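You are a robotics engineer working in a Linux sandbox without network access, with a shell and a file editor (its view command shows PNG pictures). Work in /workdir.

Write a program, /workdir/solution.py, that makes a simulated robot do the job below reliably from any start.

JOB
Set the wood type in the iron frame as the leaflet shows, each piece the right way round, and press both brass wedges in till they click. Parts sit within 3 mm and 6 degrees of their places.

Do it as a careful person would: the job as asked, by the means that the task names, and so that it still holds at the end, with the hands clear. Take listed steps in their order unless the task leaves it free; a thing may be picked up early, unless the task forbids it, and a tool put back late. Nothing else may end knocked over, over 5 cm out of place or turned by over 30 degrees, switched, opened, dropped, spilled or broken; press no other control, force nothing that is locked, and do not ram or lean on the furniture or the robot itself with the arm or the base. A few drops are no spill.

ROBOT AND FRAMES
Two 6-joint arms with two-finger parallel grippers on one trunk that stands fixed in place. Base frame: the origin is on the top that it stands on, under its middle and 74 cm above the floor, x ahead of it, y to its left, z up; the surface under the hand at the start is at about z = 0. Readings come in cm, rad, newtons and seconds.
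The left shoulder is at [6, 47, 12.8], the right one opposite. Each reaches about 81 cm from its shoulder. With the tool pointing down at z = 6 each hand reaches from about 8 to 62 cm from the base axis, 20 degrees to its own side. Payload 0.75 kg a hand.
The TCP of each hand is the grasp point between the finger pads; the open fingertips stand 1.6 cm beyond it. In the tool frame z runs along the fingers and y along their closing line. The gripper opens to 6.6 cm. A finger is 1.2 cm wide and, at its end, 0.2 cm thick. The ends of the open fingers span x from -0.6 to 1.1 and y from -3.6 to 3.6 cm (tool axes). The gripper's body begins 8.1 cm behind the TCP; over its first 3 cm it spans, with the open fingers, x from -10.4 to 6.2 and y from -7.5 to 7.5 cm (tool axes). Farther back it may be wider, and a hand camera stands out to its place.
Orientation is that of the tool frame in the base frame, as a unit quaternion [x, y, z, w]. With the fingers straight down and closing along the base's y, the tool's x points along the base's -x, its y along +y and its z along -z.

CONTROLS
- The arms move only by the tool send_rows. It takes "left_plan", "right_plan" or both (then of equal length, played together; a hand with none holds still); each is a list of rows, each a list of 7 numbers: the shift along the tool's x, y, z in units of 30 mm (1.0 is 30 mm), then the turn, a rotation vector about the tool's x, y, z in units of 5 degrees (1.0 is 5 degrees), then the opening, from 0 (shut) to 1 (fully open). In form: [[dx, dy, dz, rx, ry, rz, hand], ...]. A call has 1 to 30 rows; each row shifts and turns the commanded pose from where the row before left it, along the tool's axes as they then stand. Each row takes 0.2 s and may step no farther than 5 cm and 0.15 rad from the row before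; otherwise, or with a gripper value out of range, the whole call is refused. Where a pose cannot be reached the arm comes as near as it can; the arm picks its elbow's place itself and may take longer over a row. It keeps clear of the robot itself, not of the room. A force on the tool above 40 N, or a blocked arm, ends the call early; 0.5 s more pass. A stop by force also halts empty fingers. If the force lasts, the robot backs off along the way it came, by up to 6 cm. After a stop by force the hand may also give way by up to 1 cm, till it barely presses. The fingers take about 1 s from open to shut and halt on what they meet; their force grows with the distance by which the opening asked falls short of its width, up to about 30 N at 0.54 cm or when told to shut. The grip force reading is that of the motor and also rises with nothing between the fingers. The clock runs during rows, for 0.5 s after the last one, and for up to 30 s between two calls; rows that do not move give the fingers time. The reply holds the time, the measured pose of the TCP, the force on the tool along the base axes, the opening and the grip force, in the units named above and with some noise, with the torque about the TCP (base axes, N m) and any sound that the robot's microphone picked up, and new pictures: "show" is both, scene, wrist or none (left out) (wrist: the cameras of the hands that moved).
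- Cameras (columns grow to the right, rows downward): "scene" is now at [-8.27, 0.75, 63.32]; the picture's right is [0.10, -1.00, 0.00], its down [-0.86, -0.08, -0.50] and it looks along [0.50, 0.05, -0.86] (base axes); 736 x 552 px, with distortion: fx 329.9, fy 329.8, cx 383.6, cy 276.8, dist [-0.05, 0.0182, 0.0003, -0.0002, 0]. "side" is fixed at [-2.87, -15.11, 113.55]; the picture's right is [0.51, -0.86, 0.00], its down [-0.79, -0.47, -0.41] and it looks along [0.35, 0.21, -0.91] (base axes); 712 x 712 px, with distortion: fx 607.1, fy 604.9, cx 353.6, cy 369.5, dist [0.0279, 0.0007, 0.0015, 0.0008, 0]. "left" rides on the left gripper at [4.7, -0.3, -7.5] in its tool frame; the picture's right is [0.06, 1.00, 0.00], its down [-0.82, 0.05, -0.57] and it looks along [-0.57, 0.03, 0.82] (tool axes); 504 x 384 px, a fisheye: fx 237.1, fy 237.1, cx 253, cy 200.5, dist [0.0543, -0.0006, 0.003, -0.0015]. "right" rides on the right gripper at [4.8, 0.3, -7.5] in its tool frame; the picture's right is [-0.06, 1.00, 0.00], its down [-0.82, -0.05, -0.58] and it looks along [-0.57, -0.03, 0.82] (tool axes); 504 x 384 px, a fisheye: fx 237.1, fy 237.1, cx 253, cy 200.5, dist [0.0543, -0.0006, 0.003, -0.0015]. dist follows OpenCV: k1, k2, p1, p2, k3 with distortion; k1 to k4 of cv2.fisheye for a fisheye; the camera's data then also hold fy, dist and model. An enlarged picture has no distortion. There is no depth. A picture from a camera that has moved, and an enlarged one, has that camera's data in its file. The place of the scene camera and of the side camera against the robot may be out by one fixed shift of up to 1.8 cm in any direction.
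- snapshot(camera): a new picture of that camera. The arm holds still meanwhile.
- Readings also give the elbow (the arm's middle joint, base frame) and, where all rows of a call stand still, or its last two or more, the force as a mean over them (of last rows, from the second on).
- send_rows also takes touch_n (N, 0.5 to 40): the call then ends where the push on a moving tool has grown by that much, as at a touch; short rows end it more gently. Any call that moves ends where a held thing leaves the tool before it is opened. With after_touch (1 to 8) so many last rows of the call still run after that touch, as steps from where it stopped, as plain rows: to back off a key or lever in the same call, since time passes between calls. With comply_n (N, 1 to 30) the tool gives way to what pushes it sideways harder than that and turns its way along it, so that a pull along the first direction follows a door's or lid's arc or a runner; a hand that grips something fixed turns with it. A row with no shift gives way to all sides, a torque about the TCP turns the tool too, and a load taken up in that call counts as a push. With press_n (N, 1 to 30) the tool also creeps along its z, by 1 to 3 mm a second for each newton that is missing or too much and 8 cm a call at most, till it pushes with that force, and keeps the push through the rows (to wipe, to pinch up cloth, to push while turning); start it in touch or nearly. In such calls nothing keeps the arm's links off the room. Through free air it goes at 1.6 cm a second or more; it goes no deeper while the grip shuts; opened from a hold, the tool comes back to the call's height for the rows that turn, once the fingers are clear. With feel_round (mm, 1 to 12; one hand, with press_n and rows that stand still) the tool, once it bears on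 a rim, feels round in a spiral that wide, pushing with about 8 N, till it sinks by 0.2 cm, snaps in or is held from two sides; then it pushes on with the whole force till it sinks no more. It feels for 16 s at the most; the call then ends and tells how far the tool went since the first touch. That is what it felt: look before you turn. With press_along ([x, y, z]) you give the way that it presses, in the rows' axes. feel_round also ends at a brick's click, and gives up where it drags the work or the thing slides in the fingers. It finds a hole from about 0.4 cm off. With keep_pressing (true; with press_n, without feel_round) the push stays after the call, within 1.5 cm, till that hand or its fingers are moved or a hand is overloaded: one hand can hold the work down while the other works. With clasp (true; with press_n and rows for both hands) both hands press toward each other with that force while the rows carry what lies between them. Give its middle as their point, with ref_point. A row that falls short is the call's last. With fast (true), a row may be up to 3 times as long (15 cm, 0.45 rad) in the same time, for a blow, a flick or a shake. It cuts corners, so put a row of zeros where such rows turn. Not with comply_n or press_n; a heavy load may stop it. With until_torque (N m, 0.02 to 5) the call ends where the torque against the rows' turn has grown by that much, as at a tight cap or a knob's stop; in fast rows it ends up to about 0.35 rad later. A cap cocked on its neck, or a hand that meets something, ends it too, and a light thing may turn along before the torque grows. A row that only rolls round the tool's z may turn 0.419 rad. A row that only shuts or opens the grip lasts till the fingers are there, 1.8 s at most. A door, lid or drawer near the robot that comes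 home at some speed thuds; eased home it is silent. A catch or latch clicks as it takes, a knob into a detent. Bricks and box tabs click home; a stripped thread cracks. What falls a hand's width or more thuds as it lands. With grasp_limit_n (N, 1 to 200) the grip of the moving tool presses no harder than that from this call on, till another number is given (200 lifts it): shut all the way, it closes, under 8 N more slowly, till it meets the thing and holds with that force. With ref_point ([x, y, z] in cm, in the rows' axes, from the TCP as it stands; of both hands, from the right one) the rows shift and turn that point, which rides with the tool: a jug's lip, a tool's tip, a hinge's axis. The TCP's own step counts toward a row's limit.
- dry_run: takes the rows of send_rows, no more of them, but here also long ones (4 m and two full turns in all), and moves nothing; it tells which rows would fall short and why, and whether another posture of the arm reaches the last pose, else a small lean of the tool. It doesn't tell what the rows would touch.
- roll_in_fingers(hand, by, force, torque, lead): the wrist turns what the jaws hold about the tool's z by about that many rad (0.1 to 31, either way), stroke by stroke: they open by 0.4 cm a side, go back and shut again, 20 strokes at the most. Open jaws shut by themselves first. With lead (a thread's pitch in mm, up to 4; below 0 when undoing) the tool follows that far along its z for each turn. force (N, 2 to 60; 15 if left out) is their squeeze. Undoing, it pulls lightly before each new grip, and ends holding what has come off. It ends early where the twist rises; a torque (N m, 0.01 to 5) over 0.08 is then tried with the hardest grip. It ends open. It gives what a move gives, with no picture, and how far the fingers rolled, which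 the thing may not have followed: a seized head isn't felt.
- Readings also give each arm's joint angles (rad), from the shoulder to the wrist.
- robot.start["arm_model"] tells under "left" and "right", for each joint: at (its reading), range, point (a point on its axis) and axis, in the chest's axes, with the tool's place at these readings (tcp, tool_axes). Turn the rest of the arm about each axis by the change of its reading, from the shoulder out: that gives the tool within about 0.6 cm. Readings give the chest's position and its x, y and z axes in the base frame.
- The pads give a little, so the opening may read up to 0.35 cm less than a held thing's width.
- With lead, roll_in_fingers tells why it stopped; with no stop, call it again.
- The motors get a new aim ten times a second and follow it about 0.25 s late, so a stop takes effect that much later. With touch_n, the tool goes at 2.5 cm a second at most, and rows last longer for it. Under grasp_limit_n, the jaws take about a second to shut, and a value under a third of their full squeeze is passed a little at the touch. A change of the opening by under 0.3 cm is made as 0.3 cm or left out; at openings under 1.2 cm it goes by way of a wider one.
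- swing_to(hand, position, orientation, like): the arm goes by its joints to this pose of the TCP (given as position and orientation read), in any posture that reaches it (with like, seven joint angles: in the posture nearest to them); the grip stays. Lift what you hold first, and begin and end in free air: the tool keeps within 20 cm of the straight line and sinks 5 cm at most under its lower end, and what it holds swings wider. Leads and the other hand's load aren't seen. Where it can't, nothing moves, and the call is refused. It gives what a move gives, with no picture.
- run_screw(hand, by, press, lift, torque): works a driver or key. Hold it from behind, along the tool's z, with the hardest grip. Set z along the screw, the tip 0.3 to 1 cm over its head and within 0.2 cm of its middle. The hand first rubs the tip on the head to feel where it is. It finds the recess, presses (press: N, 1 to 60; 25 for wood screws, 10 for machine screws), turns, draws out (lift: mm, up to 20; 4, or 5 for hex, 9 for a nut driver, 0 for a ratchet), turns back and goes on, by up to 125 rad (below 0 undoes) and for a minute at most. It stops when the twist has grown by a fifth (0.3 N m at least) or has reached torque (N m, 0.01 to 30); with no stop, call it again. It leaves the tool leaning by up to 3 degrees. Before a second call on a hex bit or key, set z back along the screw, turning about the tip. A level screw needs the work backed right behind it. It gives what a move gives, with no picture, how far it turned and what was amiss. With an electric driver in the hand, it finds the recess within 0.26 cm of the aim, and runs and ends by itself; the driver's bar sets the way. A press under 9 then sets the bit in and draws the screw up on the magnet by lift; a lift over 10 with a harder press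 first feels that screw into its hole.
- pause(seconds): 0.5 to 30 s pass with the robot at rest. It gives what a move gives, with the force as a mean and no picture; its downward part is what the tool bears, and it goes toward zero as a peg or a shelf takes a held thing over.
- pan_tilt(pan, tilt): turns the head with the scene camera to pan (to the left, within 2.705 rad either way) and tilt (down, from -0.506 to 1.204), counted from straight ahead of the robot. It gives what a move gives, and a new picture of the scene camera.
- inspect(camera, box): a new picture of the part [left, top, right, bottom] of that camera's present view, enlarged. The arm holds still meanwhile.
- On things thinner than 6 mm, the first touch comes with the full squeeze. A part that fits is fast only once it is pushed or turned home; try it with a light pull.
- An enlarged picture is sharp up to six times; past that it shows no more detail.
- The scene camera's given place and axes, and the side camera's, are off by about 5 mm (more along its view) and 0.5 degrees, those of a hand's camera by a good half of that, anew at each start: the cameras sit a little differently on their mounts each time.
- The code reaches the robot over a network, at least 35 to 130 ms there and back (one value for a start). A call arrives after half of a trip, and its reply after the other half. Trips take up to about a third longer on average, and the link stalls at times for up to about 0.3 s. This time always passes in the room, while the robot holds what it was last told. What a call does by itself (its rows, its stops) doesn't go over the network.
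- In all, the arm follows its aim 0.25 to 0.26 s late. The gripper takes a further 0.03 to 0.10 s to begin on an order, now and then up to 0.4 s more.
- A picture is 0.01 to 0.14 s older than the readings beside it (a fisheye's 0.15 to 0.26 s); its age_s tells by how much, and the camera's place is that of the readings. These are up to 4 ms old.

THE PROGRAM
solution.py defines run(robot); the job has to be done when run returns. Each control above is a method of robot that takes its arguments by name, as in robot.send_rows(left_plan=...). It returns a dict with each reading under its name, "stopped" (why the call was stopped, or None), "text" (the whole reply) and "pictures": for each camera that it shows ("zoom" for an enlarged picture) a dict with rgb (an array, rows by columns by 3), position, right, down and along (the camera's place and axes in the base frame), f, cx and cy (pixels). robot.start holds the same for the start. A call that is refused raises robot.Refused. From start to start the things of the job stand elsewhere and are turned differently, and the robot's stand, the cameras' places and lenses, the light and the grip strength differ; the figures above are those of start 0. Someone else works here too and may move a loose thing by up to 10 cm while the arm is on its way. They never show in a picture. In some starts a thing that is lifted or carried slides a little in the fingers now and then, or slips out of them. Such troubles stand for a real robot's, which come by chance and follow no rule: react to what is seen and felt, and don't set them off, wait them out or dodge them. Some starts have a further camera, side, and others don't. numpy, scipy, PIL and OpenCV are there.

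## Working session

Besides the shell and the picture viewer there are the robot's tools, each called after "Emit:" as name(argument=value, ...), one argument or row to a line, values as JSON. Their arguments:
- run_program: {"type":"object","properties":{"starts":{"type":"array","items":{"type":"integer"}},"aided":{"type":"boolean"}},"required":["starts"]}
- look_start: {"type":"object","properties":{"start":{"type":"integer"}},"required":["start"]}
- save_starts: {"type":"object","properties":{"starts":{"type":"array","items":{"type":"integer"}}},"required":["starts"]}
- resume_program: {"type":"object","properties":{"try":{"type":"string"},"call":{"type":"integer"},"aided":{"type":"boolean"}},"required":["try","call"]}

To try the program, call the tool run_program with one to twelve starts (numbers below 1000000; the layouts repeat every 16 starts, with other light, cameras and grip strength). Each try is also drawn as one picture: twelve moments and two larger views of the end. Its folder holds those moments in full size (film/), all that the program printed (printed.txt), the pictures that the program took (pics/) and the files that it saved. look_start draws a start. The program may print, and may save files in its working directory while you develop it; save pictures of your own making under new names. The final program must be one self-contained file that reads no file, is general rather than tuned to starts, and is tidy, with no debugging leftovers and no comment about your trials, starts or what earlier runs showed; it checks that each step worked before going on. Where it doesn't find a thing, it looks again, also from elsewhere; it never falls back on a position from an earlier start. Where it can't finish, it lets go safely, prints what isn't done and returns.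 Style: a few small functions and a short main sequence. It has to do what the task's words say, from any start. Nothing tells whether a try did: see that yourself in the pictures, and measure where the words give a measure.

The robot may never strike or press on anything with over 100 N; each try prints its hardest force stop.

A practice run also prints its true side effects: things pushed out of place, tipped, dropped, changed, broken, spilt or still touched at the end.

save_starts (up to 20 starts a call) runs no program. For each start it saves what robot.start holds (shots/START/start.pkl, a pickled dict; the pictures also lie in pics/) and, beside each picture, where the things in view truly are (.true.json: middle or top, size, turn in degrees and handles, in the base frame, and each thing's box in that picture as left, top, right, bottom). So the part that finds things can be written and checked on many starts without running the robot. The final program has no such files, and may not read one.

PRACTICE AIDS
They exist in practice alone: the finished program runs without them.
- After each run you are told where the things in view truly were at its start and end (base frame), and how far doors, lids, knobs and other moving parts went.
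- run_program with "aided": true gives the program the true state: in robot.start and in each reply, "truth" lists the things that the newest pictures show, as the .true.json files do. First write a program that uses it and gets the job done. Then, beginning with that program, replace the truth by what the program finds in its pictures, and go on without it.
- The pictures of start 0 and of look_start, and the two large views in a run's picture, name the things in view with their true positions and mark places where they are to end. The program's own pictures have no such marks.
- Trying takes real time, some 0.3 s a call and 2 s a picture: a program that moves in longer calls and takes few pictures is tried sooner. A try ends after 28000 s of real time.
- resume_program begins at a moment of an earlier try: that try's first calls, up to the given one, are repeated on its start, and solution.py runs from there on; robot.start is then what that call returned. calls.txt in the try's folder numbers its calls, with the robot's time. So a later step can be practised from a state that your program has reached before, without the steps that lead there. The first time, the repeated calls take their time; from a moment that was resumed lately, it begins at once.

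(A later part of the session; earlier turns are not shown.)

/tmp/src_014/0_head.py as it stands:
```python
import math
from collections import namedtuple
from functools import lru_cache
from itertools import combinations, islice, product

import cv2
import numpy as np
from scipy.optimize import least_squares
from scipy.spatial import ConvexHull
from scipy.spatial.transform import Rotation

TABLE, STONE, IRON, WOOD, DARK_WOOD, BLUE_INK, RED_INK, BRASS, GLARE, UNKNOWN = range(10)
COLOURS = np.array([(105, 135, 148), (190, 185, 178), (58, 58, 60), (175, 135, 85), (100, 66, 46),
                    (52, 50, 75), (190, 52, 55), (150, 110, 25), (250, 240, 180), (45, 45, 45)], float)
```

Emit:
run_program(
  starts=[5,6,7,8],
  aided=true,
)

```text
start 5: the program ran to its end; ended at 1096 s after 555 calls; force stops 0; side effects: none; picture: runs/016_start5/film.png
truly, at the start (base frame, cm): star type block middle [30.4, 51.4, 1.2], turned 11.0 degrees; letter s type block middle [42.5, 21.4, 1.2], turned 95.0 degrees; letter k type block middle [11.1, -4.9, 1.2], turned 170.0 degrees; letter n type block middle [46.9, 47.4, 1.2], turned 147.0 degrees; letter a type block middle [35.9, 46.1, 1.2], turned -174.0 degrees; letter h type block middle [24.7, 28.0, 1.2], turned 139.0 degrees; letter t type block middle [29.9, 35.7, 1.2], turned 12.0 degrees; heart type block middle [11.5, 12.6, 1.2], turned 73.0 degrees; diamond border strip middle [32.2, -18.4, 1.2], turned 174.0 degrees; spacing stick middle [21.5, -24.0, 0.7], turned 174.0 degrees; spacing stick middle [26.9, -36.1, 0.7], turned 2.0 degrees; long brass wedge middle [10.2, -30.6, 0.9], turned 83.0 degrees; short brass wedge middle [42.0, -49.1, 0.9], turned 38.0 degrees; leaflet middle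 [58.7, -19.4, 13.3], turned -85.0 degrees; type layout card middle [58.1, 22.6, 10.7], turned -84.0 degrees
truly, at the end (base frame, cm): star type block middle [30.1, 9.5, 3.2], turned -90.0 degrees; letter s type block middle [30.1, 7.1, 3.2], turned 90.0 degrees; letter k type block middle [30.1, 4.5, 3.2], turned -90.0 degrees; letter n type block middle [30.1, 1.8, 3.2], turned 90.0 degrees; letter a type block middle [30.1, -1.1, 3.2], turned -90.0 degrees; letter h type block middle [30.1, -3.9, 3.2], turned 90.0 degrees; letter t type block middle [30.1, -6.4, 3.2], turned -90.0 degrees; heart type block middle [30.1, -8.7, 3.2], turned -90.0 degrees; diamond border strip middle [35.0, 0.0, 3.2], turned 90.0 degrees; spacing stick middle [33.3, 0.0, 2.7], turned 90.0 degrees; spacing stick middle [26.9, 0.0, 2.7], turned 90.0 degrees; long brass wedge middle [24.9, 0.0, 3.1], turned 90.0 degrees; short brass wedge middle [30.1, -10.9, 3.1], turned -90.0 degrees
Looking again, because the right arm was stopped: stopped in row 10 (right hand): the held thing left the tool; the commanded pose is now the measured one.
The type is set, and both wedges have clicked.

start 6: the program ran to its end; ended at 1213 s after 609 calls; force stops 0; side effects: none; picture: runs/016_start6/film.png
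truly, at the start (base frame, cm): star type block middle [22.8, 20.4, 1.2], turned 3.0 degrees; letter s type block middle [38.4, 39.7, 1.2], turned -99.0 degrees; letter k type block middle [31.9, 49.5, 1.2], turned -15.0 degrees; letter n type block middle [27.1, 35.9, 1.2], turned 74.0 degrees; letter a type block middle [47.8, 21.7, 1.2], turned 113.0 degrees; letter h type block middle [10.5, 3.6, 1.2], turned -81.0 degrees; letter t type block middle [29.4, 24.4, 1.2], turned -47.0 degrees; heart type block middle [43.2, 8.6, 1.2], turned 148.0 degrees; diamond border strip middle [27.4, -21.7, 1.2], turned 5.0 degrees; spacing stick middle [32.3, -27.0, 0.7], turned -5.0 degrees; spacing stick middle [34.0, -51.0, 0.7], turned -11.0 degrees; long brass wedge middle [23.1, -34.0, 0.9], turned 112.0 degrees; short brass wedge middle [34.6, -40.4, 0.9], turned -153.0 degrees; type layout card middle [62.2, 19.2, 10.7], turned -86.0 degrees; leaflet middle [58.6, -25.7, 13.3], turned -83.0 degrees
truly, at the end (base frame, cm): star type block middle [30.2, 9.5, 3.2], turned -90.0 degrees; letter s type block middle [30.1, 7.1, 3.2], turned -90.0 degrees; letter k type block middle [30.1, 4.5, 3.2], turned -90.0 degrees; letter n type block middle [30.1, 1.8, 3.2], turned 90.0 degrees; letter a type block middle [30.1, -1.1, 3.2], turned -90.0 degrees; letter h type block middle [30.1, -3.9, 3.2], turned -90.0 degrees; letter t type block middle [30.1, -6.4, 3.2], turned -90.0 degrees; heart type block middle [30.1, -8.7, 3.2], turned -90.0 degrees; diamond border strip middle [35.0, 0.0, 3.2], turned 90.0 degrees; spacing stick middle [27.0, -0.1, 2.7], turned 90.0 degrees; spacing stick middle [33.3, 0.0, 2.7], turned -90.0 degrees; long brass wedge middle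 [24.9, 0.0, 3.1], turned -90.0 degrees; short brass wedge middle [30.1, -10.9, 3.1], turned -90.0 degrees; leaflet middle [58.6, -25.7, 13.3], turned -83.0 degrees
Looking again, because the left hand met something on its way down.
Looking again, because the right arm was stopped: stopped in row 9 (right hand): the held thing left the tool; the commanded pose is now the measured one.
The type is set, and both wedges have clicked.

start 7: the program ran to its end; ended at 1110 s after 525 calls; force stops 0; side effects: none; picture: runs/016_start7/film.png
truly, at the start (base frame, cm): star type block middle [45.9, 22.9, 1.2], turned -166.0 degrees; letter s type block middle [29.6, 51.0, 1.2], turned -19.0 degrees; letter k type block middle [18.9, 33.2, 1.2], turned -153.0 degrees; letter n type block middle [22.1, 24.7, 1.2], turned 104.0 degrees; letter a type block middle [46.4, 50.5, 1.2], turned -133.0 degrees; letter h type block middle [32.6, 32.5, 1.2], turned -113.0 degrees; letter t type block middle [37.8, 38.6, 1.2], turned 27.0 degrees; heart type block middle [39.7, 57.7, 1.2], turned 154.0 degrees; diamond border strip middle [41.9, -21.3, 1.2], turned 119.0 degrees; spacing stick middle [14.1, -28.9, 0.7], turned -85.0 degrees; spacing stick middle [36.7, -43.2, 0.7], turned -151.0 degrees; long brass wedge middle [19.7, -12.0, 0.9], turned 48.0 degrees; short brass wedge middle [20.9, -20.6, 0.9], turned -176.0 degrees; type layout card middle [60.0, 23.8, 10.7], turned -82.0 degrees; leaflet middle [61.8, -19.1, 13.3], turned -88.0 degrees
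truly, at the end (base frame, cm): star type block middle [35.1, 14.5, 3.2], turned -90.0 degrees; letter s type block middle [35.1, 12.1, 3.2], turned -90.0 degrees; letter k type block middle [35.1, 9.5, 3.2], turned -90.0 degrees; letter n type block middle [35.1, 6.8, 3.2], turned 90.0 degrees; letter a type block middle [35.1, 3.9, 3.2], turned -90.0 degrees; letter h type block middle [35.1, 1.1, 3.2], turned -90.0 degrees; letter t type block middle [35.1, -1.4, 3.2], turned -90.0 degrees; heart type block middle [35.1, -3.7, 3.2], turned -90.0 degrees; diamond border strip middle [40.0, 5.0, 3.2], turned 90.0 degrees; spacing stick middle [38.3, 5.0, 2.7], turned 90.0 degrees; spacing stick middle [32.0, 5.0, 2.7], turned -90.0 degrees; long brass wedge middle [29.9, 5.0, 3.1], turned 90.0 degrees; short brass wedge middle [35.1, -5.8, 3.1], turned -90.0 degrees
The type is set, and both wedges have clicked.

start 8: the program ran to its end; ended at 1179 s after 565 calls; force stops 0; side effects: none; picture: runs/016_start8/film.png
truly, at the start (base frame, cm): star type block middle [14.6, -9.7, 1.2], turned -105.0 degrees; letter s type block middle [22.2, 30.8, 1.2], turned -51.0 degrees; letter k type block middle [23.2, 24.3, 1.2], turned -2.0 degrees; letter n type block middle [36.6, 44.0, 1.2], turned 98.0 degrees; letter a type block middle [28.8, 21.1, 1.2], turned -176.0 degrees; letter h type block middle [11.0, 32.9, 1.2], turned 69.0 degrees; letter t type block middle [51.5, 28.4, 1.2], turned 115.0 degrees; heart type block middle [43.5, 13.6, 1.2], turned 31.0 degrees; diamond border strip middle [18.8, -25.1, 1.2], turned -62.0 degrees; spacing stick middle [37.4, -28.1, 0.7], turned -162.0 degrees; spacing stick middle [35.1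, -51.3, 0.7], turned -118.0 degrees; long brass wedge middle [22.4, -39.9, 0.9], turned 44.0 degrees; short brass wedge middle [44.6, -42.7, 0.9], turned -78.0 degrees; type layout card middle [64.6, 20.4, 10.7], turned -88.0 degrees; leaflet middle [65.1, -24.9, 13.3], turned -93.0 degrees
truly, at the end (base frame, cm): star type block middle [35.1, 4.5, 3.2], turned -90.0 degrees; letter s type block middle [35.1, 2.1, 3.2], turned 90.0 degrees; letter k type block middle [35.1, -0.5, 3.2], turned -90.0 degrees; letter n type block middle [35.1, -3.2, 3.2], turned 90.0 degrees; letter a type block middle [35.1, -6.1, 3.2], turned -90.0 degrees; letter h type block middle [35.1, -8.9, 3.2], turned -90.0 degrees; letter t type block middle [35.1, -11.4, 3.2], turned -90.0 degrees; heart type block middle [35.1, -13.7, 3.2], turned -90.0 degrees; diamond border strip middle [39.9, -5.0, 3.2], turned -90.0 degrees; spacing stick middle [38.3, -5.0, 2.7], turned -90.0 degrees; spacing stick middle [32.0, -5.0, 2.7], turned -90.0 degrees; long brass wedge middle [29.9, -5.0, 3.1], turned 90.0 degrees; short brass wedge middle [35.1, -15.9, 3.1], turned -90.0 degrees
Looking again, because the far stick was not seen in its place.
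Looking again, because the star block is not where it was.
The type is set, and both wedges have clicked.
```

```bash
cd /workdir && ls && ls dev src runs && wc -l src/*.py
```

```text
dev
pics
runs
shots
solution.py
src
start0
dev:
arm1.pkl
arm1.py
arm2.pkl
arm2.py
build.py
bundle.py
col.pkl
col.py
data.py
ed.py
fing1.py
fing2.py
geo1.py
geo2.pkl
geo2.py
geo3.py
geo4.py
geo5.py
joints.py
lay.py
lib.py
overlay.py
probe_base.py
show.py
slips.py
t_find.py
t_plan.py
t_search.py
t_survey.py
t_tmp.py
tail_base.py
tail_p1.py
tail_p2.py
util.py

runs:
002_start0
003_start0
004_start0
005_start0
005_start16
006_start0
007_start1
007_start2
007_start3
007_start4
007_start5
007_start6
007_start7
007_start8
008_start10
008_start11
008_start12
008_start13
008_start14
008_start15
008_start9
009_start0
010_start0
011_start0
012_start0
013_start0
014_start0
014_start1
015_start0
015_start2
015_start3
015_start4
016_start5
016_start6
016_start7
016_start8

src:
0_head.py
a_geometry.py
b_vision.py
c_things.py
d_arm.py
e_finding.py
f_bench.py
g_planning.py
h_actions.py
   14 src/0_head.py
  117 src/a_geometry.py
  173 src/b_vision.py
  138 src/c_things.py
  203 src/d_arm.py
  168 src/e_finding.py
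  195 src/f_bench.py
  184 src/g_planning.py
  456 src/h_actions.py
 1648 total
```

```bash
cd /workdir && cat src/0_head.py src/a_geometry.py src/b_vision.py src/c_things.py
```

```text
import math
from collections import Counter, namedtuple
from functools import cached_property, lru_cache
from itertools import combinations, islice, product

import cv2
import numpy as np
from scipy.optimize import least_squares
from scipy.spatial import ConvexHull
from scipy.spatial.transform import Rotation

TABLE, STONE, IRON, WOOD, DARK_WOOD, BLUE_INK, RED_INK, BRASS, GLARE, UNKNOWN = range(10)
COLOURS = np.array([(105, 135, 148), (190, 185, 178), (58, 58, 60), (175, 135, 85), (100, 66, 46),
                    (52, 50, 75), (190, 52, 55), (150, 110, 25), (250, 240, 180), (45, 45, 45)], float)
# ---------------------------------------------------------------- poses and solids

def rot(axis, angle):
    c, s = math.cos(angle), math.sin(angle)
    if axis == 'x':
        return np.array([[1, 0, 0], [0, c, -s], [0, s, c]])
    if axis == 'y':
        return np.array([[c, 0, s], [0, 1, 0], [-s, 0, c]])
    return np.array([[c, -s, 0], [s, c, 0], [0, 0, 1]])


def pose(position=(0, 0, 0), turn=np.eye(3)):
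    T = np.eye(4)
    T[:3, :3], T[:3, 3] = turn, position
    return T


def flat(x, y, z, yaw=0.0):
    return pose((x, y, z), rot('z', yaw))


def raised(T, height):
    return pose((0, 0, height)) @ T


def inv(T):
    return pose(-T[:3, :3].T @ T[:3, 3], T[:3, :3].T)


def apply(T, points):
    return np.asarray(points, float) @ T[:3, :3].T + T[:3, 3]


def twist(v):
    """The pose of a shift (cm) and a rotation vector (rad), or those of many."""
    T = np.tile(np.eye(4), (*v.shape[:-1], 1, 1))
    T[..., :3, 3], T[..., :3, :3] = v[..., :3], Rotation.from_rotvec(v[..., 3:]).as_matrix()
    return T


def untwist(T):
    return np.r_[T[:3, 3], Rotation.from_matrix(T[:3, :3]).as_rotvec()]


def yaw_of(T):
    return np.arctan2(T[1, 0], T[0, 0])


def wrap(angle, period=2 * np.pi):
    return (angle + period / 2) % period - period / 2


def unit(v):
    return v / np.maximum(np.linalg.norm(v, axis=-1, keepdims=True), 1e-9)


class Solid:
    """A convex solid of one material: its corners, face planes and edges."""

    def __init__(self, corners, material):
        self.corners, self.material = np.array(corners, float), material
        planes = np.unique(ConvexHull(self.corners).equations.round(6), axis=0)
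        self.normals, self.offsets = planes[:, :3], planes[:, 3]
        on = np.abs(self.corners @ self.normals.T + self.offsets) < 1e-4
        self.edges = [(self.corners[i], self.corners[j]) for i, j in combinations(range(len(on)), 2)
                      if (on[i] & on[j]).sum() >= 2]

    def hit(self, origin, rays):
        """How far each ray goes till it enters (inf if it misses), and through which face."""
        speed = rays @ self.normals.T
        t = -(self.normals @ origin + self.offsets) / np.where(np.abs(speed) < 1e-12, 1e-12, speed)
        entries = np.where(speed < 0, t, -np.inf)
        enter, leave = entries.max(1), np.where(speed >= 0, t, np.inf).min(1)
        return np.where((enter < leave) & (enter > 0), enter, np.inf), entries.argmax(1)


def prism(outline, z0, z1, material):
    return Solid([(x, y, z) for z in (z0, z1) for x, y in outline], material)


def oblong(x0, x1, y0, y1):
    return [(x0, y0), (x1, y0), (x1, y1), (x0, y1)]


def box(x0, x1, y0, y1, z0, z1, material):
    return prism(oblong(x0, x1, y0, y1), z0, z1, material)


class Shape:
    """A rigid thing made of convex solids, with points spread along their edges."""

    def __init__(self, solids, spacing=0.25):
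        self.solids = solids
        self.corners = np.vstack([s.corners for s in solids])
        points, tangents = [], []
        for a, b in (edge for s in solids for edge in s.edges):
            n = int(round(np.linalg.norm(b - a) / spacing))
            points += [a + (b - a) * (i + 0.5) / n for i in range(n)]
            tangents += [unit(b - a)] * n
        self.points, self.tangents = np.array(points), np.array(tangents)
        self.middle = (self.corners.min(0) + self.corners.max(0)) / 2
        self.radius = np.linalg.norm(self.corners - self.middle, axis=1).max()


def cast(bodies, rays):
    """For unit rays from the origin: depth, material and face normal of the first (shape, pose) hit."""
    depth, material, normal = np.full(len(rays), np.inf), np.full(len(rays), TABLE), np.zeros((len(rays), 3))
    for shape, T in bodies:
        middle = apply(T, shape.middle)
        near = np.flatnonzero(middle @ middle - (rays @ middle) ** 2 <= shape.radius ** 2)
        origin, local = inv(T)[:3, 3], rays[near] @ T[:3, :3]
        for solid in shape.solids if len(near) else ():
            t, face = solid.hit(origin, local)
            first = t < depth[near]
            k = near[first]
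            depth[k], material[k], normal[k] = t[first], solid.material, solid.normals[face[first]] @ T[:3, :3].T
    return depth, material, normal
# ---------------------------------------------------------------- pictures and edge fits

FISHEYE_RIM = 1.15


def tone(rgb):
    """Colours on a scale on which a colour cast or a shadow only adds a constant."""
    return np.log(np.asarray(rgb, np.float32) + 12)


class View:
    """A picture with its lens; `pose` is the camera's place as the robot reports it."""

    def __init__(self, picture):
        self.rgb = picture['rgb']
        self.tones = cv2.GaussianBlur(tone(self.rgb), (0, 0), 0.7)
        axes = np.column_stack([picture['right'], picture['down'], picture['along']])
        self.pose = pose(picture['position'], Rotation.from_matrix(axes).as_matrix())
        self.focal = np.array([picture['f'], picture.get('fy', picture['f'])])
        self.centre = np.array([picture['cx'], picture['cy']])
        self.fisheye = picture.get('model') == 'fisheye'
        self.dist = np.array(picture.get('dist', np.zeros(5)), float)
        self.size = np.array(self.rgb.shape[1::-1])

    def project(self, points):
        """Pixels of points given in the camera's axes."""
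        xy, z, k = points[..., :2], points[..., 2:], self.dist
        if self.fisheye:
            a = np.minimum(np.arctan2(np.linalg.norm(xy, axis=-1, keepdims=True), z), 1.7)
            xy = unit(xy) * a * np.polyval([k[3], k[2], k[1], k[0], 1], a * a)
        else:
            xy = xy / np.maximum(z, 1e-3)
            r2 = (xy * xy).sum(-1, keepdims=True)
            p = np.array([k[3], k[2]])
            xy = xy * (np.polyval([k[4], k[1], k[0], 1], np.minimum(r2, 4)) + 2 * (xy @ p)[..., None]) + r2 * p
        return xy * self.focal + self.centre

    def rays(self, pixels):
        """Unit rays, in the camera's axes, through pixels."""
        K = np.array([[self.focal[0], 0, self.centre[0]], [0, self.focal[1], self.centre[1]], [0, 0, 1]])
        undistort = cv2.fisheye.undistortPoints if self.fisheye else cv2.undistortPoints
        xy = undistort(np.array(pixels, float).reshape(-1, 1, 2), K, self.dist).reshape(-1, 2)
        return unit(np.c_[xy, np.ones(len(xy))])

    def shows(self, pixels, margin=3):
        inside = ((pixels > margin) & (pixels < self.size - 1 - margin)).all(-1)
        if self.fisheye:
            inside &= np.linalg.norm((pixels - self.centre) / self.focal, axis=-1) < FISHEYE_RIM
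        return inside

    def box_round(self, points, smallest):
        """A part of the picture, of its own proportions, that holds points given in the camera's axes."""
        pixels = self.project(points)
        half = self.size * np.clip((np.ptp(pixels, axis=0) / self.size).max(), smallest, 1) / 2
        middle = np.clip((pixels.min(0) + pixels.max(0)) / 2, half, self.size - half)
        return [int(edge) for edge in np.r_[middle - half, middle + half]]

    def sample(self, pixels, image=None):
        """The tones at a 2-d array of pixels."""
        pixels = np.clip(pixels, -1e4, 1e4).astype(np.float32)
        return cv2.remap(self.tones if image is None else image, pixels[..., 0], pixels[..., 1],
                         cv2.INTER_LINEAR, borderMode=cv2.BORDER_REPLICATE)


class Edges:
    """The edge points of a shape at pose T (camera axes) that a view should show, with the colour step at each."""

    def __init__(self, view, shape, T, others=(), gap=1.0, creases=False):
        bodies = [(shape, T), *others]
        points = apply(T, shape.points)
        pixels = view.project(points)
        along = view.project(points + 0.01 * shape.tangents @ T[:3, :3].T) - pixels
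        keep = np.flatnonzero(view.shows(pixels) & (points[:, 2] > 0.5))
        distance = np.linalg.norm(points[keep], axis=1)
        keep = keep[cast(bodies, unit(points[keep]))[0] > distance - 0.02]
        rays = unit(points[keep])
        across = unit(np.cross(rays, shape.tangents[keep] @ T[:3, :3].T)) * gap / view.focal[0]
        normals = unit(along[keep] @ np.array([[0, 1], [-1, 0]]))
        normals *= np.sign(((view.project(rays + across) - pixels[keep]) * normals).sum(1))[:, None]
        (depth0, before, face0), (depth1, after, face1) = (cast(bodies, unit(rays + k * across)) for k in (-1, 1))
        crease = (before == after) & ((face0 * face1).sum(1) < 0.97) & (before != TABLE) & creases
        good = ((before != after) | crease) & (before != UNKNOWN) & (after != UNKNOWN)
        step = tone(COLOURS)[after] - tone(COLOURS)[before]
        step = np.where(crease[:, None], 1.0, step - 0.5 * step.mean(1, keepdims=True))
        self.view, self.others, self.points, self.pixels = view, others, shape.points[keep[good]], pixels[keep[good]]
        self.normals, self.steps, self.creases = normals[good], unit(step[good]), crease[good]
        self.outward = (np.where(depth0 < depth1, 1.0, -1.0) * ~crease)[good]

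    def slopes(self, reach, pixels=None):
        """The slope of the expected colour step at each whole pixel along each point's normal."""
        pixels = self.pixels if pixels is None else pixels
        line = pixels[:, None] + np.arange(-reach - 1, reach + 2)[:, None] * self.normals[:, None]
        side = (self.normals @ np.array([[0, 1], [-1, 0]]))[:, None]
        tones = sum(self.view.sample(line + k * side) for k in (-1.2, 0, 1.2)) / 3
        slope = np.einsum('nkc,nc->nk', tones[:, 2:] - tones[:, :-2], self.steps) / 2
        return np.where(self.creases[:, None], np.abs(slope), slope)

    def find(self, reach):
        """The offset of the likeliest edge within reach of each point, and how much to trust it."""
        slope = self.slopes(reach + 4)
        soft = np.maximum(slope[:, :-6] + slope[:, 6:], 0) / 2  # a shadow's edge slopes as much beside its middle
        slope = slope[:, 3:-3]
        left, mid, right = slope[:, :-2], slope[:, 1:-1], slope[:, 2:]
        offsets = np.arange(-reach, reach + 1)
        merit = np.where((mid >= left) & (mid > right), mid - soft[:, 1:-1], 0) / (1 + (offsets / reach) ** 2)
        n, k = np.arange(len(merit)), merit.argmax(1)
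        bend = np.minimum(left[n, k] - 2 * mid[n, k] + right[n, k], -1e-9)
        fraction = np.clip(0.5 * (left[n, k] - right[n, k]) / bend, -0.5, 0.5)
        return offsets[k] + fraction, np.clip((merit[n, k] - 0.012) / 0.04, 0, 1)

    def scores(self, poses, blur):
        """For each pose of the shape, how well the blurred picture slopes across its edges where nothing hides them."""
        if not len(self.points):
            return np.zeros(len(poses))
        image = cv2.GaussianBlur(self.view.tones, (0, 0), blur)
        pick = slice(None, None, 1 + len(self.points) // 200)
        pixels = self.view.project(np.einsum('kij,nj->kni', poses[:, :3, :3], self.points[pick]) + poses[:, None, :3, 3])
        half = self.normals[pick] * blur
        step = self.view.sample(pixels + half, image) - self.view.sample(pixels - half, image)
        step = np.clip(np.einsum('knc,nc->kn', step, self.steps[pick]), -0.1, 0.35)
        return (step * self.view.sample(pixels / 4, self.clear)).mean(1)

    @cached_property
    def clear(self):
        """A picture, a quarter of the view's size, of where the other things leave the view free."""
        pixels = np.stack(np.meshgrid(*(np.arange(0, size, 4) for size in self.view.size)), -1)
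        free = np.isinf(cast(self.others, self.view.rays(pixels))[0]).reshape(pixels.shape[:2])
        return (free & self.view.shows(pixels)).astype(np.float32)


class Fit:
    """A shape's pose in the camera's axes, refined from T on its edges.

    `spread` is how far the pose may be off T (cm and rad, in the shape's axes); `share` is the part of the
    edge points that were found where the pose puts them, and `merit` counts the creases as well.
    Shadows and glare make a thing look a little larger or smaller, so that is a seventh unknown."""

    def __init__(self, view, shape, T, spread, others=(), reaches=(10, 6, 4, 2, 2)):
        prior, start = np.diag(1 / np.r_[spread, 0.7] ** 2), T
        self.share, self.count, self.merit, self.information = 0.0, 0, 0.0, np.zeros((6, 6))
        for reach in reaches:
            edges = Edges(view, shape, T, others, creases=reach <= 4)
            if len(edges.points) < 12:
                self.share, self.count, self.merit = 0.0, 0, 0.0
                break
            offsets, trust = edges.find(reach)
            trust = trust * np.where(edges.creases, 0.4, 1.0)
            J = np.column_stack([((view.project(apply(T @ twist(d), edges.points)) - edges.pixels)
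                                  * edges.normals).sum(1) for d in np.eye(6) * 1e-4]) / 1e-4
            J, so_far, step = np.c_[J, edges.outward], np.r_[untwist(inv(start) @ T), 0], np.zeros(7)
            for scale in np.geomspace(reach, max(0.7, reach / 5), 8):
                weights = trust / (1 + ((J @ step - offsets) / scale) ** 2) ** 2
                weights *= 100 / max(100, weights.sum())
                information = J.T @ (J * weights[:, None])
                step = np.linalg.solve(information + prior, J.T @ (weights * offsets) - prior @ so_far)
            T, self.information = T @ twist(step[:6]), information[:6, :6]
            found = (np.abs(J @ step - offsets) < 1.0) & (trust > 0.2)
            self.count = int(found[~edges.creases].sum())
            self.share, self.merit = self.count / max(1, (~edges.creases).sum()), found.mean()
        self.pose = T


def search(view, shape, T, angle, spread, others=(), tries=4):
    """Fit a shape when the camera may point up to `angle` (rad) off, by drawing poses ever closer round the best."""
    edges, random, fits = Edges(view, shape, T, others), np.random.default_rng(0), []
    while len(fits) < tries and not (fits and fits[-1].share > 0.85):
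        mean, scatter = np.zeros(6), np.diag([8 * angle] * 3 + [angle / 2] * 3) ** 2
        for blur in np.geomspace(max(2.0, angle * view.focal[0] / (4 + 2 * len(fits))), 1.5, 7):
            steps = random.multivariate_normal(mean, scatter, 700)
            best = steps[np.argsort(-edges.scores(twist(steps) @ T, blur))[:35]]
            mean, scatter = best.mean(0), 1.4 * np.cov(best.T)
        fits.append(Fit(view, shape, twist(best[0]) @ T, spread, others, reaches=(10, 6, 4, 2, 2)))
    return max(fits, key=lambda fit: fit.share * min(fit.count, 100))
# ---------------------------------------------------------------- the frame, the pieces and the hand

# Frame axes: x to the right, y away from the robot, z up from the stone; the origin is the opening's middle.
HALF_X, HALF_Y, WALL, STONE_TOP, NOTCH = 10.77, 5.265, 1.4, 2.0, 1.03
NEAR_NOTCH, RIGHT_NOTCH = (-2.58, 2.58), (-1.95, 1.56)
BODY, TYPE_HEIGHT = 2.04, 2.3


def frame_shape():
    left, right, near, far = -HALF_X - 1.56, HALF_X + 2.2, -HALF_Y - 2.2, HALF_Y + 1.58
    notched_x, notched_y = HALF_X + NOTCH, -HALF_Y - NOTCH
    iron = [(left, right, HALF_Y, far), (left, -HALF_X, notched_y, HALF_Y), (left, right, near, notched_y),
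            (notched_x, right, notched_y, HALF_Y), (-HALF_X, NEAR_NOTCH[0], notched_y, -HALF_Y),
            (NEAR_NOTCH[1], HALF_X, notched_y, -HALF_Y), (HALF_X, notched_x, notched_y, RIGHT_NOTCH[0]),
            (HALF_X, notched_x, RIGHT_NOTCH[1], HALF_Y)]
    stone = box(left - 2.39, right + 1.72, near - 1.78, far + 1.78, -STONE_TOP, 0, STONE)
    return Shape([stone] + [box(*bar, 0, WALL, IRON) for bar in iron], 0.37)


def glyph_outlines():
    """The faces of the type as convex outlines, seen from above with their heads towards +y."""
    def mirrored(outline, sx, sy):
        return [(sx * x, sy * y) for x, y in outline]

    def polar(radius, degrees):
        return radius * np.sin(np.radians(degrees)), radius * np.cos(np.radians(degrees))

    outer = [(-1, .73), (-.8, 1.42), (-.47, 1.73), (0, 1.85), (.47, 1.73), (.82, 1.4), (1, .8), (.82, .22),
             (.57, -.06), (.13, -.27)]
    inner = [(-.5, .57), (-.33, 1.07), (-.19, 1.2), (0, 1.25), (.2, 1.19), (.35, 1.02), (.41, .78), (.3, .5),
             (.17, .41), (-.13, .27)]
    bow = [outer[i:i + 2] + inner[i:i + 2] for i in range(9)]
    leg = [(-.33, 1.85), (.27, 1.85), (-.82, -1.85), (-1.35, -1.85), (-1.35, -1.55)]
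    lobe = [(0, .4), (.1, .57), (.32, .7), (.6, .7), (.85, .55), (.95, .25), (.8, -.1), (0, -.93)]
    return {
        'star': [[(0, 0), polar(.53, a - 36), polar(1.16, a), polar(.53, a + 36)] for a in range(0, 360, 72)],
        'S': bow + [mirrored(part, -1, -1) for part in bow],
        'K': [oblong(.66, 1.25, -1.85, 1.85), [(-1.26, 1.85), (-.6, 1.85), (.66, .37), (.66, -.57), (-1.26, 1.75)],
              [(-.1, .33), (.32, -.19), (-.66, -1.85), (-1.26, -1.85), (-1.26, -1.72)]],
        'N': [oblong(-1.2, -.6, -1.85, 1.85), oblong(.6, 1.2, -1.85, 1.85),
              [(.6, 1.67), (.6, .48), (-.6, -1.67), (-.6, -.48)]],
        'A': [leg, mirrored(leg, -1, 1), oblong(-.7, .7, -1.17, -.58)],
        'H': [oblong(-1.15, -.56, -1.85, 1.85), oblong(.56, 1.15, -1.85, 1.85), oblong(-.6, .6, -.3, .3)],
        'T': [oblong(-1.05, 1.05, 1.26, 1.85), oblong(-.3, .3, -1.85, 1.3)],
        'heart': [lobe, mirrored(lobe, -1, 1)],
        'diamonds': [[(x - .76, 0), (x, .5), (x + .76, 0), (x, -.5)] for x in np.arange(-6, 7) * 1.605]}


class Piece:
    """A loose part, with axes that start at its middle.

    `goal` is its place in the frame, `seat` where the hand lets go of it there, and `pose` where it now is."""

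    def __init__(self, name, kind, solids, x, y, yaw=0.0, symmetric=True, short_by=(0, 0, 0)):
        self.name, self.kind, self.symmetric = name, kind, symmetric
        corners = np.vstack([solid.corners for solid in solids])
        self.size = np.ptp(corners, axis=0)
        self.shape = Shape([Solid(s.corners - (0, 0, self.size[2] / 2), s.material) for s in solids], 0.131)
        self.in_hand = self.shape
        if kind == 'wedge':  # its sides mirror what is round them, and only its top can be trusted
            x1, y1, z1 = self.size / 2
            self.in_hand = Shape([box(-x1, x1, -y1, y1, z1 - 0.01, z1, BRASS)], 0.131)
        self.long = self.size[0] > 10
        self.cover = Shape([Solid(list(product(*zip(-self.size / 2 - 0.1, self.size / 2 + 0.1))), UNKNOWN)], 1)
        self.hull = np.array(list(product(*(np.linspace(-a / 2, a / 2, 2 + int(a / 1.5)) for a in self.size))))
        self.goal = flat(x, y, self.size[2] / 2, yaw)
        self.seat = pose(short_by) @ self.goal
        self.pose, self.moves = None, 0


def type_solids(width, length, outlines, ink):
    body = box(-width / 2, width / 2, -length / 2, length / 2, 0, BODY, WOOD)
    return [body] + [prism(outline, BODY, TYPE_HEIGHT, ink) for outline in outlines]


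def wedge_solids(length):
    section = [(side * y, z) for side in (-1, 1) for y, z in ((0.4, 0), (0.9, 0.92), (0.9, 2.2))]
    return [Solid([(x, y, z) for x in (-length / 2, length / 2) for y, z in section], BRASS)]


def leaflet_pieces():
    """All pieces, in the order and at the places that the leaflet gives."""
    glyphs, stick = glyph_outlines(), [box(-10.7, 10.7, -1.05, 1.05, 0, 1.4, DARK_WOOD)]
    pieces = [Piece('diamond strip', 'strip', type_solids(21.4, 1.25, glyphs['diamonds'], RED_INK), 0, 4.62),
              Piece('far stick', 'stick', stick, 0, 2.95, short_by=(0, -1.7, 0)),
              Piece('near stick', 'stick', stick, 0, -3.35, short_by=(0, -0.85, 0))]
    x = -HALF_X
    for name, width in dict(star=2.5, S=2.3, K=2.8, N=2.72, A=3.02, H=2.62, T=2.4, heart=2.22).items():
        solids = type_solids(width, 4.2, glyphs[name], BLUE_INK if len(name) == 1 else RED_INK)
        pieces.append(Piece(name + ' block', 'block', solids, x + 0.01 + width / 2, -0.2,
                            symmetric=name in ('S', 'N', 'H'), short_by=(0, -0.42, 0.25)))
        x += 0.01 + width
    return pieces + [Piece('long wedge', 'wedge', wedge_solids(5.0), 0, -5.35, short_by=(0, 0, 0.6)),
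                     Piece('short wedge', 'wedge', wedge_solids(3.4), 10.87, -0.2, np.pi / 2, short_by=(0, 0, 0.6))]


# The hand's axes are the tool's, moved to the middle between the fingertips.
TIP = pose((0.5, 0, 1.6))
FULL_WIDTH = 6.6
FINGERTIP = [(-0.5, 0.5, 0, 0.16, 0), (-1.625, 1.07, 0.3, 1.52, -3)]
FINGER_COVER = [[(-0.62, 0.62, -0.1, 0.3, 0.05), (-3.6, 2.1, 0.65, 4.0, -8)],
                [(-1, 2.2, 0.85, 4.4, -5), (-3.6, 2.6, 0.65, 9, -8.5)]]
HAND_BOXES = [(-4.3, 3.3, -7.5, 7.5, -14.6, -9.7), (-11.2, -4.3, -3, 3, -16.5, -9.7),
              (3.3, 5.8, -1.4, 1.4, -11, -8.3), (-4, 3, -3.5, 3.5, -24.5, -14.6)]


def finger_pair(sections, width, material):
    """Two solids through sections (x from, x to, out from, out to, z), where `out` counts from the pad."""
    return [Solid([(x, side * (width / 2 + y), z) for x0, x1, y0, y1, z in sections for x, y in oblong(x0, x1, y0, y1)],
                  material) for side in (-1, 1)]


def fingertips(width):
    shape = Shape(finger_pair(FINGERTIP, width, IRON), 0.073)
    shown = shape.points[:, 2] > -2.7
    shape.points, shape.tangents = shape.points[shown], shape.tangents[shown]
    return shape


@lru_cache(maxsize=None)
def finger_cover(width):
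    """All that the fingers may hide from the hand's camera."""
    return Shape([solid for sections in FINGER_COVER for solid in finger_pair(sections, width, UNKNOWN)], 5)


@lru_cache(maxsize=None)
def hand_points(width):
    """Points on the fingers and, second, on the rest of the hand, for checking clearances."""
    low, high = np.array(FINGERTIP)
    sections = [low + (high - low) * t for t in (0, 0.15, 0.3, 0.5, 0.75, 1, 1.5, 2, 2.6)]
    fingers = [(x, side * (width / 2 + y), z) for x0, x1, y0, y1, z in sections
               for x in np.linspace(x0, x1, 3) for y in (y0, y1) for side in (-1, 1)]
    body = [point for x0, x1, y0, y1, z0, z1 in HAND_BOXES
            for point in product(*(np.linspace(a, b, 2 + int((b - a) / 4)) for a, b in ((x0, x1), (y0, y1), (z0, z1))))]
    return np.array(fingers), np.array(body)


FRAME = frame_shape()
```

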